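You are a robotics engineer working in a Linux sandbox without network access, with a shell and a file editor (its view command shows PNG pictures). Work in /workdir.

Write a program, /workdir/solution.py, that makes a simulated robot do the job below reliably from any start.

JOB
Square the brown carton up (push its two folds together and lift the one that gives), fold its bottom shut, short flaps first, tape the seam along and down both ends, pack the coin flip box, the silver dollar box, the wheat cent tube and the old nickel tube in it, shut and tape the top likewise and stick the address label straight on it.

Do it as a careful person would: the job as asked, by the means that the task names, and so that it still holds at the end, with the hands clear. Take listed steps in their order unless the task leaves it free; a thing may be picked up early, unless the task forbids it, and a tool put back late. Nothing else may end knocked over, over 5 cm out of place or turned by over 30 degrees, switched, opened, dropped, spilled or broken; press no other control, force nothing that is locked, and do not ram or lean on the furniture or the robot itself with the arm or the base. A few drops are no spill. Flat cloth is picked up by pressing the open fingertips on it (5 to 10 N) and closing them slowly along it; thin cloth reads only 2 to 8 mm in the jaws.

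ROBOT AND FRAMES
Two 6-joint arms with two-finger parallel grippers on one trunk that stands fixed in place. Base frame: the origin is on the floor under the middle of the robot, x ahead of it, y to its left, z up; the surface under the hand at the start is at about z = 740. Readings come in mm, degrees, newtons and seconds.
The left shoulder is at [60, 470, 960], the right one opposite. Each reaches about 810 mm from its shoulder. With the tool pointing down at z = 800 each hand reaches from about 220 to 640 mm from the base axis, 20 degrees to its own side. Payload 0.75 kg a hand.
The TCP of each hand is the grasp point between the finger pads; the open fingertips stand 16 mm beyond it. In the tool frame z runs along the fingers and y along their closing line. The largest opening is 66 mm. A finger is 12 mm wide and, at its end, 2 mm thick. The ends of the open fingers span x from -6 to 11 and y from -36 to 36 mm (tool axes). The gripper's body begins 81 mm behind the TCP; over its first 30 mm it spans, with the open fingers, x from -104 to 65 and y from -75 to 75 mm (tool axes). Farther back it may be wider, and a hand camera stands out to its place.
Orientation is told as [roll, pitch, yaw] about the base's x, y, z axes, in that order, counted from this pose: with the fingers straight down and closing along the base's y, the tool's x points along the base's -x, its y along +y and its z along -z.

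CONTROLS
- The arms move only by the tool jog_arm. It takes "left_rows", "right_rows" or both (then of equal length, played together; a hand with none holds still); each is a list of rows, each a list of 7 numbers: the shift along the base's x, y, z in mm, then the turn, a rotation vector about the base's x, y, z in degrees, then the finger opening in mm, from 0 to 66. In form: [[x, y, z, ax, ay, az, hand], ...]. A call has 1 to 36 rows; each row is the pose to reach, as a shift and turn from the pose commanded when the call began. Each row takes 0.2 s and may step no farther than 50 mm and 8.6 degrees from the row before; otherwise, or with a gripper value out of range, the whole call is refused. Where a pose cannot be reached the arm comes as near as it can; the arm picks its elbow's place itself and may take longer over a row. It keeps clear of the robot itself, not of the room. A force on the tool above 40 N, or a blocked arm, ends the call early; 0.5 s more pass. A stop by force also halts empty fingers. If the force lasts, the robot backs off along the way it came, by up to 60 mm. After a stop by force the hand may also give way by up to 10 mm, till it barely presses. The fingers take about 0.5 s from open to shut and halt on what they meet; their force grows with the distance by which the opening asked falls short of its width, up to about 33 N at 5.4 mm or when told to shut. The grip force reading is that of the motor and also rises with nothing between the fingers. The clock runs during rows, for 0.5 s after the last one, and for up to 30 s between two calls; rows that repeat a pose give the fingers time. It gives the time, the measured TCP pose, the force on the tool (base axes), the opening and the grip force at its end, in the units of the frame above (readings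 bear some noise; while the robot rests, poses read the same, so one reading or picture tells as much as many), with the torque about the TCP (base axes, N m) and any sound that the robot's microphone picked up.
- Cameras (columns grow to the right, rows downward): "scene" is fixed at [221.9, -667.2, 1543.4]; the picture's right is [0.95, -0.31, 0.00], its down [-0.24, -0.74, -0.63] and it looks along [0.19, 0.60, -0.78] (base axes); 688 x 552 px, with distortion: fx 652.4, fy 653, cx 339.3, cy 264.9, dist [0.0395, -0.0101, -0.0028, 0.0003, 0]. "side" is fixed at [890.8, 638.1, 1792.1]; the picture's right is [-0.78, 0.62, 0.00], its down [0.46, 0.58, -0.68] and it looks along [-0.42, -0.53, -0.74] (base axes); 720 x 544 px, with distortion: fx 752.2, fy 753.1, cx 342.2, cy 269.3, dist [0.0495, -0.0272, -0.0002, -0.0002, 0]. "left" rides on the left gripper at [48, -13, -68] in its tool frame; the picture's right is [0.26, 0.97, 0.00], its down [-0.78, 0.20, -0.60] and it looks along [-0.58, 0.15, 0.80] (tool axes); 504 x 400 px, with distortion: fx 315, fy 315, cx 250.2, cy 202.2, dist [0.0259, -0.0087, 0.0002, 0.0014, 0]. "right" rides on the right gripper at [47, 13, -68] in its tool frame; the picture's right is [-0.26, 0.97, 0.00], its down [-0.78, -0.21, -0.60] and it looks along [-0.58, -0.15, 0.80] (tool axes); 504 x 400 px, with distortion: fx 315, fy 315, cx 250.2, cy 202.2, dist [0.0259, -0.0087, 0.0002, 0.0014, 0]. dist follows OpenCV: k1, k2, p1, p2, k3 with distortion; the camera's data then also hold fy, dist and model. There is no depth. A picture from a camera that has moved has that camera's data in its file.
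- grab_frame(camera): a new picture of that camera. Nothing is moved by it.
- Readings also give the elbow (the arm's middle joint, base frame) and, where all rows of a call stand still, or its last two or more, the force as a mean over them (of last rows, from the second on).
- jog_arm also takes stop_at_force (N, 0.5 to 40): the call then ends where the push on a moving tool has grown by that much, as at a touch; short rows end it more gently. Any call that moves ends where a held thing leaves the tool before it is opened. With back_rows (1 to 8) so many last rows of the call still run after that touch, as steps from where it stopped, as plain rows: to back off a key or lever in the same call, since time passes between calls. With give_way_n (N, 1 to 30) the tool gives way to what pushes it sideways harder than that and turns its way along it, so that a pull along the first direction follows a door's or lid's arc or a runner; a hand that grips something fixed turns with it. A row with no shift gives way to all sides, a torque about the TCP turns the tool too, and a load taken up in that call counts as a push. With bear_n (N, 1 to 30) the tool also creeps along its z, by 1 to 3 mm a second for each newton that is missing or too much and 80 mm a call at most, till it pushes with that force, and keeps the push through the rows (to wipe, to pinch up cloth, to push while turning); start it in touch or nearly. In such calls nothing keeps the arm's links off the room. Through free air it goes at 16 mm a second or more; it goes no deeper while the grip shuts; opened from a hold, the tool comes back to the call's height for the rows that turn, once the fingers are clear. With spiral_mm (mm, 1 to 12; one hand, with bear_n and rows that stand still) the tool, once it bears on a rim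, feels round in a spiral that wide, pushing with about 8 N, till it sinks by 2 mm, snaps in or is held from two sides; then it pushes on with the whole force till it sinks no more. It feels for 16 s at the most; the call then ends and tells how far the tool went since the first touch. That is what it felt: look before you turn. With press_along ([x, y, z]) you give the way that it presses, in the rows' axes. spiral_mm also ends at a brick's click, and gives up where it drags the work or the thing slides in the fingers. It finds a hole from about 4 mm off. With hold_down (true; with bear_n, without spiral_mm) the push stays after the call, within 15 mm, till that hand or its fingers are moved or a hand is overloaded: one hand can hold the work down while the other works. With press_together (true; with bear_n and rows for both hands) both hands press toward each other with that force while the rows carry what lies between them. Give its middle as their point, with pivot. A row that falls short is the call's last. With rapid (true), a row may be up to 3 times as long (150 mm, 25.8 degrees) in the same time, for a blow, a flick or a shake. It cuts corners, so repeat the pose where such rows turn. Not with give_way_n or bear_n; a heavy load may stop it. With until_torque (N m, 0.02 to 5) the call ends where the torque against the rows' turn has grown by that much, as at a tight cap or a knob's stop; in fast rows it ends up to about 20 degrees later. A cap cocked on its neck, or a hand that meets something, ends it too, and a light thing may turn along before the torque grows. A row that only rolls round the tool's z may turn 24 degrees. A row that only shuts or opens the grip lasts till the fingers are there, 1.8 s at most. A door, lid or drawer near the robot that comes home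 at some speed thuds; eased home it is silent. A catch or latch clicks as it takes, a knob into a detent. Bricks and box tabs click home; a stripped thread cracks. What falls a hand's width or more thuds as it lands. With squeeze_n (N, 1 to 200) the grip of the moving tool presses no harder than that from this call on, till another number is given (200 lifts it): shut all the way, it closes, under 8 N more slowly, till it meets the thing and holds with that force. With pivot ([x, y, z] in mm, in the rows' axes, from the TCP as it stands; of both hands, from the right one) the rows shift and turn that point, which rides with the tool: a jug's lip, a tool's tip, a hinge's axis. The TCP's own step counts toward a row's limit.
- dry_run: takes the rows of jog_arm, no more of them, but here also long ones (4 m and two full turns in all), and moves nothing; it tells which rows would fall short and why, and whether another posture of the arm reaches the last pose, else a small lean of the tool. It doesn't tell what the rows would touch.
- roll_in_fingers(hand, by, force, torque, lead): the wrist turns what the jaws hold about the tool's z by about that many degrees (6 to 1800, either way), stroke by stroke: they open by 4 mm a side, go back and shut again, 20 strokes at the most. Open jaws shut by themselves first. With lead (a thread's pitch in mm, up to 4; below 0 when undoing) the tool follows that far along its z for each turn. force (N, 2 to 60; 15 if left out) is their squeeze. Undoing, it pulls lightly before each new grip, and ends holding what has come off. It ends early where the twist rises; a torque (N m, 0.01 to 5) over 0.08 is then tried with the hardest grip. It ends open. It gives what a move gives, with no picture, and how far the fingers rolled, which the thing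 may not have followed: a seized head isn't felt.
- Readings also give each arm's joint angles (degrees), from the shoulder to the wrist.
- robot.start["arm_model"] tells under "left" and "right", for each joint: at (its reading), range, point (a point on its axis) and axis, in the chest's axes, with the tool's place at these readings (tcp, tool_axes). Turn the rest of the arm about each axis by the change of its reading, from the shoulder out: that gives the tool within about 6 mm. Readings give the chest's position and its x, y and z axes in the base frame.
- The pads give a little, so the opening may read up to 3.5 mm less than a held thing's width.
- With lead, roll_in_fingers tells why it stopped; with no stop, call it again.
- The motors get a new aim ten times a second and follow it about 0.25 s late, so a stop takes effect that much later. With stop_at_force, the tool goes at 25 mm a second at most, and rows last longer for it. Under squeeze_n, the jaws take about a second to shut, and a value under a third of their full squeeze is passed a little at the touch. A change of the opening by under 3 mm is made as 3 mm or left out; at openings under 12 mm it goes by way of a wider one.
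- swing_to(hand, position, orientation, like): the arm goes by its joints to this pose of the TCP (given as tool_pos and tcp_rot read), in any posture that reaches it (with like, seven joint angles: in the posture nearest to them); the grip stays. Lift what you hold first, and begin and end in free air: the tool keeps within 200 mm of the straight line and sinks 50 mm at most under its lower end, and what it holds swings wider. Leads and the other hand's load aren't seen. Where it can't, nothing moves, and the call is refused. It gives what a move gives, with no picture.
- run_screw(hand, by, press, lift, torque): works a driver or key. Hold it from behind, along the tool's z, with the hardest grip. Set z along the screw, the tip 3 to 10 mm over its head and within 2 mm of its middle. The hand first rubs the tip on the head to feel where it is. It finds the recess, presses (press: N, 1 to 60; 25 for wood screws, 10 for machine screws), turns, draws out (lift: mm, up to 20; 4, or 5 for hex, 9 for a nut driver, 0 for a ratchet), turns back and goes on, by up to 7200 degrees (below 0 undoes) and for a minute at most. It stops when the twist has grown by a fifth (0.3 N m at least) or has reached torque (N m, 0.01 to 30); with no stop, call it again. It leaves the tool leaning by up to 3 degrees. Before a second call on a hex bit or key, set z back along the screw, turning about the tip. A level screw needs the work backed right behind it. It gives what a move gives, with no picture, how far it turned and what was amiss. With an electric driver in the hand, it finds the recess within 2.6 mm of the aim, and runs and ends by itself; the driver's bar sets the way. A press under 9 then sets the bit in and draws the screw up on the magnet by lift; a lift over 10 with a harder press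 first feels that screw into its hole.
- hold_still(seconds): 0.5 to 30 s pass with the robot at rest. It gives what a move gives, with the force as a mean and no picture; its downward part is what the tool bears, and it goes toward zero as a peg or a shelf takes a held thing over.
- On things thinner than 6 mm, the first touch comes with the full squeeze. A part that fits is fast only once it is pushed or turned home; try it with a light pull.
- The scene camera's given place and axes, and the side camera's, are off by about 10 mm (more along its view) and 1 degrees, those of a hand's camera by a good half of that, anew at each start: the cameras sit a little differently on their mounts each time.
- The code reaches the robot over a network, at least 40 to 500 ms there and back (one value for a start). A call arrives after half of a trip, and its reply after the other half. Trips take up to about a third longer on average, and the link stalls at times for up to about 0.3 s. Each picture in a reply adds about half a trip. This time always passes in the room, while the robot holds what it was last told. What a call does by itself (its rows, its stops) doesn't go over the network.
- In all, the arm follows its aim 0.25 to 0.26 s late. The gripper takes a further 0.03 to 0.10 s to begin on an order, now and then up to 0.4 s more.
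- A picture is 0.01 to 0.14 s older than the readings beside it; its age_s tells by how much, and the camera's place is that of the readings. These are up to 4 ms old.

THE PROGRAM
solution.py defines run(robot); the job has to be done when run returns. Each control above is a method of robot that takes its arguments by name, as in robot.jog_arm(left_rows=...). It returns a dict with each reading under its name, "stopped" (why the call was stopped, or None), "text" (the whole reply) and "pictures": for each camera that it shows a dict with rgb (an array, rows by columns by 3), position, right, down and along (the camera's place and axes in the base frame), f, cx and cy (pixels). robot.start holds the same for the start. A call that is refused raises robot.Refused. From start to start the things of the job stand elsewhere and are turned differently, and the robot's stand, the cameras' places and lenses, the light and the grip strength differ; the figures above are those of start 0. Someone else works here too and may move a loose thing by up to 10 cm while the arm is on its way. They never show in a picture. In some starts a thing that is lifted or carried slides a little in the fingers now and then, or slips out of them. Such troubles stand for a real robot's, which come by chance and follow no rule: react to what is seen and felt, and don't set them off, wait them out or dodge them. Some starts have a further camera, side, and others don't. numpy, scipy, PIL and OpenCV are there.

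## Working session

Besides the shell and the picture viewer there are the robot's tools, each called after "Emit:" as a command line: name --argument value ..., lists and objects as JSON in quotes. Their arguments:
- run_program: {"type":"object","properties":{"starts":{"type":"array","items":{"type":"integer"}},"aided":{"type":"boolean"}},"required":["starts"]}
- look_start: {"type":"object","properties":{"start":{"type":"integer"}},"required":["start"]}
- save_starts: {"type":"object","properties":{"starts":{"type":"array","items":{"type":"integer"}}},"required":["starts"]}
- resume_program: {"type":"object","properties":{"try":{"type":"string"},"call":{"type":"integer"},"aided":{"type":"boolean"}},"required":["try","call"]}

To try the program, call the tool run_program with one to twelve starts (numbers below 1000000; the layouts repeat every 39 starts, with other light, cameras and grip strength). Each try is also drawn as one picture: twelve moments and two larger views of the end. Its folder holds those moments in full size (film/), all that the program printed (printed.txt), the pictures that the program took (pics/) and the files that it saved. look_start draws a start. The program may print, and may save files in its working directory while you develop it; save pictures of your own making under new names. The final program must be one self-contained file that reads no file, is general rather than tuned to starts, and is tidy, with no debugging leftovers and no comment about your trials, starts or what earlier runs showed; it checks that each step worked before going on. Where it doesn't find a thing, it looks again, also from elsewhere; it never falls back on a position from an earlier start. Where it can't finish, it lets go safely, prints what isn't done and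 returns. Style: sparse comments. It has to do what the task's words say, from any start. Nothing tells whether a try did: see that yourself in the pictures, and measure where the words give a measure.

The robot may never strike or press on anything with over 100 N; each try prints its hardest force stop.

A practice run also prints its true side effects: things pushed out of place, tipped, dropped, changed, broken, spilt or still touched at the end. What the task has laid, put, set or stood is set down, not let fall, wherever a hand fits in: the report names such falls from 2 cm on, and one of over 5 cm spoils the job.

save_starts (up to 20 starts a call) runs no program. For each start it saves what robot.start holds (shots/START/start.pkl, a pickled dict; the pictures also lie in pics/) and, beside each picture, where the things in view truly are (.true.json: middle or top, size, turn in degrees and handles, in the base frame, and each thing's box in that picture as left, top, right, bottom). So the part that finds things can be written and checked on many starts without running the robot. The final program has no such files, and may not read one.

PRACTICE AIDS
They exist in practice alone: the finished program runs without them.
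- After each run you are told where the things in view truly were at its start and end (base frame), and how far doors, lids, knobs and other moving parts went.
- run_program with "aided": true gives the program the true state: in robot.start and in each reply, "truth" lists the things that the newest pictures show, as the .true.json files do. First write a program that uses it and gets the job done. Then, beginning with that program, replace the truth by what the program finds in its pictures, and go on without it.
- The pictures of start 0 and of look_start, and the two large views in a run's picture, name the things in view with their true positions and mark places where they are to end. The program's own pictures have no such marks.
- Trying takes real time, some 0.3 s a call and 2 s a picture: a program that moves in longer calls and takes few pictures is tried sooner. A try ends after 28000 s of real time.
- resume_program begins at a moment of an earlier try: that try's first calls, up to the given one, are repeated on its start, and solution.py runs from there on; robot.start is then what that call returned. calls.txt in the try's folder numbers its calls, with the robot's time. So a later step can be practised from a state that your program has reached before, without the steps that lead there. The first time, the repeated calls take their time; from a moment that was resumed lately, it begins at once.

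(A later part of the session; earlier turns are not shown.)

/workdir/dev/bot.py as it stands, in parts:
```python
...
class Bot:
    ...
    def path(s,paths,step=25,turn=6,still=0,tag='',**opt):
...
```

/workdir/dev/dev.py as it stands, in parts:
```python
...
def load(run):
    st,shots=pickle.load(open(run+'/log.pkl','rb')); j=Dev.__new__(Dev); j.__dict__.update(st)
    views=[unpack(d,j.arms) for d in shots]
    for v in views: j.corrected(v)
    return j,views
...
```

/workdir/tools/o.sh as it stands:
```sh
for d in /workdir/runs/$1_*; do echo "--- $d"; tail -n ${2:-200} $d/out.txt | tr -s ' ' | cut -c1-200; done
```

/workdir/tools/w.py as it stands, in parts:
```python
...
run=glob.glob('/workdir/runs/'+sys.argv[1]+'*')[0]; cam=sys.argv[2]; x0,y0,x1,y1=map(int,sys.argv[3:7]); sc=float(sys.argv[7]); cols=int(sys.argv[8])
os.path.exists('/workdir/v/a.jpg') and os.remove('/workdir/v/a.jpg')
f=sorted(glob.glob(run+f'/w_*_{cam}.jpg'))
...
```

```bash
cd /workdir; sh tools/o.sh 082
```

```text
--- /workdir/runs/082_start2
#56 table edge [220.5 -0.3 0.1] m64 err 
#56 leaflet [ 634.6 -288.8 -4.3] m44 err [-6.8 -0.1 0.7] 
#56 carton [ 425.7 -282.7 -91.6] m20 err [-4.7 0.3 0.4] 
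#56 gun [ 346.6 -581.1 15.9] m42 err [-4.4 4.9 -0.1] 
#56 feeder [537.7 27. 14.7] m46 err [-5.3 -0. -0.3] 
#56 board [381.3 78.9 93.3] m37 err [-5.7 -1.1 0.3] 
#56 old nickel tube [382.2 57.4 3.7 746. 85. 28. 28. ] m38 err [-5.8 -0.6 0.7 -2. ] 
#56 wheat cent tube [385.4 -2.4 3.4 745.7 85. 28. 28. ] m26 err [-5.6 -0.4 0.4 -2.3] 
#56 coin flip box [334.3 138.3 93.2 746.5 70. 54. 40. ] m45 err [-5.7 -0.7 0.2 -1.5] 
#56 silver dollar box [426.9 144. 183.5 746.3 54. 54. 26. ] m40 err [-4.1 -1. 0.5 -1.7] 
SAVED 0 call 56 t 120.7 == 0 survey done, real 169
#61 carton [ 425.2 -283.1 -91.5] m22 err [-5.2 -0.2 0.5] 
#68 carton [ 459.7 -255.1 -91.4] m20 err [-8. -0.1 -0.4] 
#76 carton [ 462.1 -253.2 -91.9] m18 err [-5.6 1.8 -0.9] 
 opened [ -2. -86.8 123.4] [ 0.8 -1.2 2.6]
#90 sleeve [ 460.9 -186.5 -85.2 84.1] true m22 ([466.0, -188.0, 742.0], -85.0, 0) 83.6 96.4 83.6
#108 box [ 429.1 -176.4 115.6 95.7 -0.2 -2.2 -0.4 -2.9] m24 true l0(1,-5,0) r1(5,-7,0) n0(3,-4,0) f0(3,-8,0)
SAVED 1 call 108 t 287.9 == 1 square_up done, real 218
#119 box [ 415. -139.1 117. 106.3 -0.8 15.2 1.2 -6.6] m22 true l0(-0,-8,0) r18(4,-5,0) n0(1,-5,0) f-3(2,-8,0)
#131 box [ 433.3 -189.5 116.4 104.7 -1.7 17.9 -0.3 -6.2] m24 true l0(-0,-6,0) r18(4,-6,0) n1(2,-4,0) f-2(2,-8,0)
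#143 box [ 431.4 -189.6 116.6 104.6 -2.1 17. -1.3 -5.9] m24 true l0(1,-6,0) r18(4,-6,0) n-0(2,-5,0) f-2(2,-8,0)
#155 box [ 432.5 -188.7 116.5 104.3 -0.9 16.8 -2.4 -5.9] m24 true l0(0,-6,0) r18(4,-6,0) n-1(2,-4,0) f-2(2,-8,0)
#167 box [ 432.8 -190. 116.6 104.6 -2.4 17.2 -1.8 -6. ] m24 true l0(-0,-7,0) r18(4,-6,0) n-1(2,-4,0) f-2(1,-8,0)
#179 box [ 431.1 -189.8 116.5 104.3 -1.9 17.5 -1.8 -6.6] m25 true l0(-0,-7,0) r18(4,-6,0) n-2(2,-5,0) f-2(2,-9,0)
#191 box [ 432.5 -188.6 116.5 104.1 -0.8 17.4 -2.9 -6. ] m25 true l0(1,-7,0) r18(5,-5,0) n-1(2,-4,0) f-2(2,-8,0)
#203 box [ 434.3 -189. 116.7 104.1 -1.2 17.6 -1.9 -5.8] m24 true l0(1,-8,0) r18(4,-6,0) n-1(2,-5,0) f-2(2,-8,0)
#215 box [ 431.6 -190.3 116.7 104. -1.6 18. -1.6 -5.4] m25 true l0(0,-7,0) r18(3,-6,0) n-1(2,-5,0) f-2(2,-8,0)
#227 box [ 432.3 -189.4 116.7 104.1 -0.6 17.3 -2.4 -5.5] m25 true l0(-0,-7,0) r18(4,-5,0) n-1(2,-4,0) f-2(2,-8,0)
#239 box [ 431.9 -188.3 116.7 103.9 -2.3 17. -2.3 -5.9] m24 true l0(0,-7,0) r18(3,-6,0) n-1(2,-5,0) f-2(1,-8,0)
#251 box [ 433.2 -188.6 116.7 103.6 -2.1 17.7 -2.3 -5.7] m25 true l0(-0,-7,0) r18(4,-6,0) n-1(2,-4,0) f-2(1,-8,0)
 TROUBLE shut_short_flaps the short flaps do not stay down
#261 box [ 433.2 -188.6 117.1 103.3 -1. 17. -2.3 -5.3] m25 true l0(-0,-8,0) r18(4,-5,0) n-1(2,-4,0) f-2(2,-8,0)
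#275 box [ 434.2 -186.9 116.5 103.4 -1.9 17.6 -2.4 -5.3] m25 true l0(0,-6,0) r18(4,-5,0) n-1(2,-4,0) f-2(2,-8,0)
#287 box [ 431.9 -188.5 116.5 103.1 -2.4 18.3 -1.3 -5.2] m25 true l0(-0,-7,0) r18(3,-6,0) n-1(1,-5,0) f-2(2,-8,0)
#299 box [ 431.9 -187.7 116.3 103.2 -1.8 16.9 -2.3 -5. ] m25 true l0(1,-7,0) r18(5,-6,0) n-1(3,-5,0) f-2(3,-8,0)
#311 box [ 432. -187.2 116.5 102.7 -1.4 17.5 -2. -5.1] m25 true l0(0,-7,0) r18(4,-6,0) n-1(2,-4,0) f-2(3,-8,0)
#323 box [ 431.9 -186.2 116.4 102.5 -1.1 17.3 -2.3 -5.4] m25 true l0(1,-6,0) r18(4,-6,0) n-2(2,-4,0) f-2(3,-8,0)
#335 box [ 432.7 -188.4 116.3 103.1 -1.5 17.3 -2.5 -4.4] m25 true l0(0,-7,0) r18(4,-5,0) n-1(2,-4,0) f-2(3,-8,0)
#347 box [ 433. -187. 116.6 102.7 -0.9 17.2 -2. -4.3] m25 true l0(0,-7,0) r18(4,-5,0) n-1(2,-4,0) f-2(3,-8,0)
#359 box [ 430.8 -188.3 116.8 102.5 -1. 16. -1.5 -5.4] m25 true l0(0,-7,0) r18(5,-6,0) n-1(2,-5,0) f-2(3,-8,0)
#371 box [ 431.5 -187.4 116.6 102.8 -1.5 17. -1.6 -5.2] m25 true l0(1,-7,0) r18(4,-6,0) n-1(2,-5,0) f-2(2,-8,0)
#383 box [ 431.9 -188.9 116.6 102.9 -2.2 17.9 -1.7 -6. ] m25 true l0(-0,-7,0) r18(3,-6,0) n-1(2,-5,0) f-2(2,-8,0)
#395 box [ 431.7 -186.7 116.5 102.9 -1.6 17.8 -1.5 -5.4] m25 true l0(0,-8,0) r18(4,-6,0) n-1(2,-5,0) f-2(2,-9,0)
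#407 box [ 431.6 -187.8 116.6 103.2 -2.1 17.6 -2. -6.3] m25 true l0(-0,-8,0) r18(4,-6,0) n-2(2,-5,0) f-2(2,-9,0)
 TROUBLE shut_short_flaps the short flaps do not stay down
#417 box [ 432.9 -187.4 116.5 102.5 -0.9 16.9 -2.8 -3.9] m25 true l0(-0,-6,0) r18(4,-5,0) n-2(1,-4,0) f-2(2,-7,0)
#429 box [ 431.3 -187.6 116.4 102.4 -1.3 17.6 -2.8 -5.2] m25 true l0(1,-6,0) r18(4,-6,0) n-1(2,-4,0) f-2(2,-8,0)
#441 box [ 432. -186.2 116.6 102.5 -2. 17.2 -2. -4.1] m25 true l0(0,-7,0) r18(4,-5,0) n-1(2,-4,0) f-2(3,-8,0)
#453 box [ 431.2 -187.1 116.6 102.7 -2.1 16.5 -2. -5.6] m25 true l0(0,-7,0) r18(4,-7,0) n-2(2,-5,0) f-2(2,-8,0)
#465 box [ 431.9 -187. 116.7 102.4 -0.6 17.5 -2.4 -3.9] m25 true l0(0,-6,0) r18(5,-5,0) n-1(3,-4,0) f-2(3,-8,0)
#477 box [ 431.9 -186.2 116.5 102.3 -1. 16.7 -2.8 -4.7] m25 true l0(1,-6,0) r18(4,-6,0) n-1(3,-4,0) f-2(3,-8,0)
#489 box [ 432. -186.9 116.6 102.3 -2. 17. -1.9 -5.1] m25 true l0(1,-7,0) r18(4,-6,0) n-1(2,-4,0) f-1(2,-8,0)
#501 box [ 430.7 -186.3 116.7 102.2 -0.8 17.2 -2.5 -4.6] m25 true l0(1,-7,0) r18(4,-5,0) n-2(2,-4,0) f-1(4,-8,0)
#513 box [ 432.6 -187.8 116.7 102.7 -2.1 17. -1.8 -4.6] m25 true l0(-0,-7,0) r18(4,-5,0) n-1(2,-4,0) f-1(1,-8,0)
#525 box [ 431.2 -186.2 116.7 101.9 -0.7 17.4 -2.5 -4.9] m25 true l0(1,-6,0) r18(5,-6,0) n-1(2,-5,0) f-1(3,-8,0)
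#537 box [ 429.9 -187.9 116.6 102.1 -1.7 16.9 -1.5 -5.4] m25 true l0(1,-7,0) r18(4,-7,0) n-1(3,-5,0) f-1(2,-9,0)
#550 box [ 434. -186.5 116.1 102.3 -1.2 16.8 -2.5 -4.8] m25 true l0(1,-6,0) r18(4,-5,0) n-2(3,-4,0) f-1(2,-8,0)
#562 box [ 431.9 -187.1 117. 102. -1.3 17. -2.6 -4.3] m25 true l0(-0,-7,0) r18(4,-5,0) n-1(2,-4,0) f-1(3,-7,0)
 TROUBLE shut_short_flaps the short flaps do not stay down
#572 box [ 431.8 -186.6 116.8 102.2 -0.4 16.6 -2.9 -4.4] m25 true l0(0,-6,0) r18(4,-5,0) n-1(3,-4,0) f-1(3,-7,0)
#585 box [ 434.8 -186. 116.8 101.9 -0.8 17.8 -2.4 -5.1] m24 true l0(1,-7,0) r18(5,-6,0) n-1(2,-4,0) f-1(3,-8,0)
#597 box [ 431.4 -187.5 116.5 102.3 -1.2 16.4 -2.5 -5.3] m25 true l0(-0,-6,0) r18(4,-6,0) n-1(2,-5,0) f-1(2,-8,0)
#609 box [ 431.5 -186.1 116.4 101.8 -0.2 17.6 -2.6 -4.4] m25 true l0(1,-6,0) r18(5,-6,0) n-1(2,-5,0) f-1(3,-7,0)
#621 box [ 432.8 -187.7 116.8 102.5 -0.8 17.2 -2.6 -4.2] m24 true l0(0,-6,0) r18(4,-6,0) n-1(2,-4,0) f-1(2,-7,0)
#635 box [ 433.7 -187.9 116.9 102.4 -1.1 17.1 -1.8 -4.4] m24 true l0(0,-7,0) r18(4,-6,0) n-1(3,-4,0) f-1(2,-9,0)
#648 box [ 432.3 -188.6 116. 102.3 -1.7 17.5 -1.9 -5.5] m25 true l0(0,-7,0) r18(4,-6,0) n-2(3,-5,0) f-1(2,-9,0)
#661 box [ 432.6 -187.3 116.4 102.4 -0.9 17. -2.6 -4.8] m25 true l0(1,-6,0) r18(4,-6,0) n-2(3,-4,0) f-1(2,-7,0)
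#673 box [ 430.7 -186.2 116.7 102.1 -0.4 16.9 -2.3 -4.5] m25 true l0(1,-6,0) r18(4,-5,0) n-1(3,-4,0) f-1(3,-8,0)
#686 box [ 432.4 -186.6 116.6 101.9 -1. 16.5 -2.7 -4.2] m25 true l0(1,-6,0) r18(4,-6,0) n-1(2,-5,0) f-1(2,-8,0)
#699 box [ 433.2 -185.2 116.3 102. -1.8 17.6 -2.4 -4.2] m25 true l0(0,-6,0) r18(4,-6,0) n-1(2,-4,0) f-1(2,-8,0)
#711 box [ 431.2 -186. 116.5 101.7 -1. 16.5 -2.7 -4.7] m25 true l0(1,-6,0) r18(5,-6,0) n-1(2,-4,0) f-1(3,-8,0)
#724 box [ 433.8 -186.7 116.4 101.6 -1.3 17.6 -2.1 -4.9] m25 true l0(1,-6,0) r18(4,-6,0) n-1(1,-5,0) f-1(3,-8,0)
 TROUBLE shut_short_flaps the short flaps do not stay down
Traceback (most recent call last):
 File "/workdir/dev/dev.py", line 74, in go
 t0=time.time(); step(); s.save(str(i)); say(f'== {i} {step.__name__} done, real {time.time()-t0:.0f}')
 ~~~~^^
 File "/workdir/dev/sol.py", line 2005, in close
 self.attempt(self.shut_short_flaps, tries=4, then=self.look_again)
 ~~~~~~~~~~~~^^^^^^^^^^^^^^^^^^^^^^^^^^^^^^^^^^^^^^^^^^^^^^^^^^^^^^
 File "/workdir/dev/sol.py", line 1707, in attempt
 return step(*arguments)
 File "/workdir/dev/sol.py", line 1893, in shut_short_flaps
 raise Failed('the short flaps do not stay down')
sol.Failed: the short flaps do not stay down

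doubts [] times {'swing_to': [4.0, 5.0, 5.0, 0.0], 'jog_arm': [470.0, 1144.0, 1372.0, 705.0], 'grab_frame': [250.0, 223.0, 0.0, 0.0]}
--- /workdir/runs/082_start4
#56 table edge [219.1 0.6 -0.4] m63 err 
#56 leaflet [ 627.5 -218.3 -5.8] m54 err [-8.9 -1.5 -0.8] 
#56 carton [ 467.2 -176.3 -85.4] m19 err [-8.3 -0.6 -0.4] 
#56 gun [ 334.3 -539.2 -5.1] m43 err [-8.7 0.8 -0.1] 
#56 feeder [569.8 170.9 -18.9] m47 err [-6.2 -1.1 0.1] 
#56 board [341.5 160.3 80.1] m42 err [-5.5 -0.7 0.1] 
#56 old nickel tube [346.9 182. 169.7 747.1 85. 28. 28. ] m36 err [-5.1 -0. -0.3 -0.9] 
#56 wheat cent tube [356.9 240.8 169.9 745.9 85. 28. 28. ] m27 err [-5.1 -0.2 -0.1 -2.1] 
#56 coin flip box [374.1 91.7 79.2 747.5 70. 54. 40. ] m42 err [-5.9 -0.3 -0.8 -0.5] 
#56 silver dollar box [282.9 107.8 79.5 746.5 54. 54. 26. ] m36 err [-7.1 -0.2 -0.5 -1.5] 
SAVED 0 call 56 t 116.3 == 0 survey done, real 173
#61 carton [ 465.6 -176.7 -85.8] m20 err [-9.9 -1. -0.8] 
#68 carton [ 438.6 -219.6 -85.6] m18 err [-7.7 -0.8 0.4] 
#76 carton [ 436.7 -217.9 -85.5] m16 err [-9.6 1. 0.5] 
 opened [ 7.7 -87.3 123. ] [-0.5 0.6 1.6]
#90 sleeve [ 432.3 -149.4 -81.5 82.1] true m25 ([440.0, -151.0, 742.0], -81.0, 0) 83.2 96.8 83.2
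#108 box [ 430.1 -162.9 113.9 95.3 -1.3 -2.4 0.4 -2.7] m24 true l0(3,-5,0) r1(6,-13,0) n0(6,-7,0) f0(3,-10,0)
SAVED 1 call 108 t 278.5 == 1 square_up done, real 195
#122 box [ 434.3 -151. 111. 91.4 -1.4 59.6 0.2 -5.6] m25 true l0(2,-7,0) r62(6,-12,0) n0(5,-7,0) f-2(4,-12,0)
#134 box [ 429.6 -160.6 115.1 92.1 -2.5 60. 0.2 -5.1] m24 true l0(3,-5,0) r62(6,-13,0) n0(5,-7,0) f-1(4,-11,0)
#145 box [ 428.4 -159.5 113.7 90.9 63.5 59.6 -2.2 -4.9] m30 true l63(3,-5,0) r62(6,-12,0) n-1(4,-7,0) f-1(4,-11,0)
#155 box [ 431.3 -167.5 113.7 91. 62.6 93.1 -2.2 -5. ] m32 true l63(2,-5,0) r98(5,-12,0) n-1(5,-7,0) f-1(3,-10,0)
#159 STOP stopped in row 7 (right hand): the held thing left the tool; the commanded pose is now the measured one
 TROUBLE shut_short_flaps stopped in row 7 (right hand): the held thing left the tool; the commanded pose is now the measured one
#172 box [ 423.2 -148.8 113.6 91. 90. 87.1 -1.1 -4.9] m30 true l92(2,-7,0) r90(6,-10,0) n-1(3,-6,0) f-1(4,-10,0)
#182 box [ 427.2 -156.8 113.6 91.2 83.2 96.1 -2.2 -4.2] m32 true l85(2,-4,0) r100(6,-11,0) n-1(4,-6,0) f-1(4,-10,0)
#186 STOP stopped in row 6 (right hand): the held thing left the tool; the commanded pose is now the measured one
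 TROUBLE shut_short_flaps stopped in row 6 (right hand): the held thing left the tool; the commanded pose is now the measured one
#199 box [ 416.8 -131.4 112.8 91.8 91.5 89.7 -1.3 -5. ] m29 true l94(2,-5,0) r94(6,-10,0) n-1(4,-6,0) f-1(4,-10,0)
#210 box [ 421.3 -140.6 113.2 91.3 85.5 90.3 -1.3 -4.9] m31 true l86(2,-6,0) r94(6,-10,0) n-1(4,-6,0) f-1(4,-10,0)
#221 box [ 417.3 -130. 112.8 91.2 92.3 89.8 -1.3 -4.4] m29 true l94(1,-6,0) r93(5,-10,0) n-1(3,-6,0) f-1(4,-10,0)
#245 box [ 416.7 -130.3 114.1 92.1 85.5 23.7 87.7 84.3] m23 true l91(0,-10,0) r93(4,-11,0) n90(2,-9,0) f90(2,-12,0)
#250 gun [ 332.4 -540.3 -5. ] m42 err [-10.6 -0.3 0. ] 
 gun in hand [17.7 29.8] 7.796078
 TROUBLE present_gun the tape gun sits askew in the fingers
#272 gun [ 349.6 -543.4 -1.5] m42 err [-10.4 -0.4 0.5] 
#277 gun [ 349.6 -543.5 -1.5] m42 err [-10.4 -0.5 0.5] 
 gun in hand [25.4 41.3] 14.747082
 TROUBLE present_gun the tape gun sits askew in the fingers
#301 gun [ 357.9 -545.2 -1.4] m42 err [-10.1 -0.2 0.6] 
#306 gun [ 358.4 -544.8 -1.9] m42 err [-9.6 0.2 0.1] 
#318 gun [ 331.7 -542.4 -1.8] m43 err [-9.3 -0.4 0.2] 
#323 gun [ 331.7 -542.4 -1.7] m42 err [-9.3 -0.4 0.3] 
 gun in hand [-5.4 32.4] 29.722008
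 TROUBLE present_gun the tape gun sits askew in the fingers
#346 gun [ 326.9 -542.1 -1.5] m43 err [-9.1 -0.1 0.5] 
#351 gun [ 327.1 -542.1 -1.6] m43 err [-8.9 -0.1 0.4] 
 gun in hand [-6.2 38.2] 29.681103
 TROUBLE present_gun the tape gun sits askew in the fingers
#374 gun [ 326.9 -542. -1.6] m43 err [-10.1 -0. 0.4] 
#379 gun [ 327.5 -541.8 -1.9] m42 err [-9.5 0.2 0.1] 
 gun in hand [22.5 40. ] 21.21875
 TROUBLE present_gun the tape gun sits askew in the fingers
#402 gun [ 354.8 -544.3 -1.5] m42 err [-10.2 -0.3 0.5] 
#407 gun [ 354.9 -544.6 -1.5] m42 err [-10.1 -0.6 0.5] 
 gun in hand [22.2 40.9] 10.023346
 TROUBLE present_gun the tape gun sits askew in the fingers
ev.py", line 74, in go
 t0=time.time(); step(); s.save(str(i)); say(f'== {i} {step.__name__} done, real {time.time()-t0:.0f}')
 ~~~~^^
 File "/workdir/dev/sol.py", line 2009, in close
 shares = self.tape_shares() if self.tape(not held) or held else (0, 0, 0)
 ~~~~~~~~~^^^^^^^^^^
 File "/workdir/dev/sol.py", line 1991, in tape
 grip = self.attempt(self.present_gun, tries=6, arms=[right])
 File "/workdir/dev/sol.py", line 1707, in attempt
 return step(*arguments)
 File "/workdir/dev/sol.py", line 1985, in present_gun
 raise Failed('the tape gun sits askew in the fingers')
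sol.Failed: the tape gun sits askew in the fingers

doubts [] times {'swing_to': [27.0, 46.0, 32.0, 0.0], 'jog_arm': [253.0, 822.0, 821.0, 491.0], 'grab_frame': [137.0, 122.0, 0.0, 0.0]}
```

```bash
cd /workdir; cat > tools/shots.py <<'E'
"""shots.py run n1 n2 ...: montage of logged pictures"""
import sys; sys.path.insert(0,'/workdir/dev')
import os; os.chdir('/tmp')
from dev import *
ims=[]
for arg in sys.argv[1:]:
    if 'start' in arg: S=pickle.load(open(f'/workdir/runs/{arg}/log.pkl','rb'))[1]; continue
    n,*crop=arg.split(':'); d=min(S,key=lambda d:abs(d['n']-int(n))); im=cv2.imdecode(d['rgb'],1)
    if crop: x,y,w=map(int,crop[0].split(',')); im=im[y:y+w*4//5,x:x+w]
    im=cv2.resize(im,(500,400),interpolation=cv2.INTER_CUBIC); cv2.putText(im,f"{d['n']} {d['name']}",(4,14),0,.5,(255,255,0),1); ims.append(im)
while len(ims)%3: ims.append(0*ims[0])
cv2.imwrite('/workdir/v/a.jpg',np.vstack([np.hstack(ims[i:i+3]) for i in range(0,len(ims),3)])[...,::-1])
E
python3 tools/shots.py 082_start2 116 118 119 082_start4 333 334 362; grep -n "" runs/082_start4/calls.txt | sed -n '323,336p' | tr '\n' ' '; python3 - <<'E'
import pickle
for n in (0,2,4):
    s=pickle.load(open(f'/workdir/shots/{n}/start.pkl','rb')); print(n,s['chest position'],s['arm_model']['right'][0] if isinstance(s['arm_model']['right'],list) else {k:(v if k!='joints' else v[:1]) for k,v in s['arm_model']['right'].items()})
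E
```

```text
323:323 703.6 s grab_frame 324:324 707.5 s jog_arm 325:325 709.2 s jog_arm 326:326 711.1 s jog_arm 327:327 713.3 s jog_arm 328:328 717.2 s jog_arm 329:329 718.7 s swing_to 330:330 721.2 s jog_arm 331:331 722.3 s jog_arm 332:332 722.5 s grab_frame 333:333 722.8 s grab_frame 334:334 725.1 s jog_arm 335:335 726.0 s swing_to 336:336 728.4 s jog_arm 0 [-0.1, -0.0, 960.0] {'at': [51.22, 12.63, 0.0, 72.67, -0.03, 95.65, 50.97], 'range': [[-175.0, 175.0], [-104.0, 70.0], [0.0, 0.0], [2.0, 178.0], [-175.0, 175.0], [-105.0, 126.0], [-175.0, 175.0]], 'point': [[60.0, -470.0, -48.0], [60.0, -470.0, 0.0], [60.0, -470.0, 0.0], [137.5, -373.6, 279.7], [262.3, -218.2, 296.1], [324.7, -140.5, 304.3], [323.7, -141.8, 199.6]], 'axis': [[0.0, 0.0, 1.0], [-0.7796, 0.6263, 0.0], [0.0, 0.0, 0.0], [-0.7796, 0.6263, 0.0], [0.6242, 0.777, 0.082], [-0.7796, 0.6263, -0.0004], [-0.01, -0.0132, -0.9999]], 'slides': [False, False, False, False, False, False, False], 'tcp': [322.8, -143.1, 104.6], 'tool_axes': [[-1.0, -0.0036, 0.0093], [-0.0037, 0.9999, -0.0132], [-0.0092, -0.0132, -0.9999]]}
2 [0.0, 0.0, 960.1] {'at': [41.7, 11.33, 0.0, 81.41, 0.03, 88.01, 41.3], 'range': [[-175.0, 175.0], [-104.0, 70.0], [0.0, 0.0], [2.0, 178.0], [-175.0, 175.0], [-105.0, 126.0], [-175.0, 175.0]], 'point': [[60.0, -470.0, -48.0], [60.0, -470.0, 0.0], [60.0, -470.0, 0.0], [147.6, -392.0, 282.5], [296.7, -259.1, 272.9], [371.3, -192.6, 268.1], [370.3, -193.5, 163.4]], 'axis': [[0.0, 0.0, 1.0], [-0.6652, 0.7466, 0.0], [0.0, 0.0, 0.0], [-0.6652, 0.7466, 0.0], [0.7458, 0.6645, -0.0478], [-0.6652, 0.7467, 0.0005], [-0.0102, -0.0084, -0.9999]], 'slides': [False, False, False, False, False, False, False], 'tcp': [369.4, -194.3, 68.4], 'tool_axes': [[-0.9999, -0.0061, 0.0094], [-0.0062, 0.9999, -0.0083], [-0.0094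, -0.0084, -0.9999]]}
4 [-0.1, 0.1, 960.0] {'at': [51.13, 11.91, 0.0, 76.8, 0.02, 92.11, 50.85], 'range': [[-175.0, 175.0], [-104.0, 70.0], [0.0, 0.0], [2.0, 178.0], [-175.0, 175.0], [-105.0, 126.0], [-175.0, 175.0]], 'point': [[60.0, -470.0, -48.1], [60.0, -470.0, 0.0], [60.0, -470.0, 0.0], [135.4, -376.4, 281.3], [260.9, -220.8, 285.8], [323.6, -142.9, 288.0], [322.7, -144.1, 183.3]], 'axis': [[0.0, 0.0, 1.0], [-0.7786, 0.6275, 0.0], [0.0, 0.0, 0.0], [-0.7786, 0.6275, 0.0], [0.6274, 0.7784, 0.0226], [-0.7786, 0.6275, 0.0003], [-0.0091, -0.0109, -0.9999]], 'slides': [False, False, False, False, False, False, False], 'tcp': [321.9, -145.1, 88.3], 'tool_axes': [[-1.0, -0.0041, 0.0083], [-0.0041, 0.9999, -0.0108], [-0.0083, -0.0109, -0.9999]]}
```

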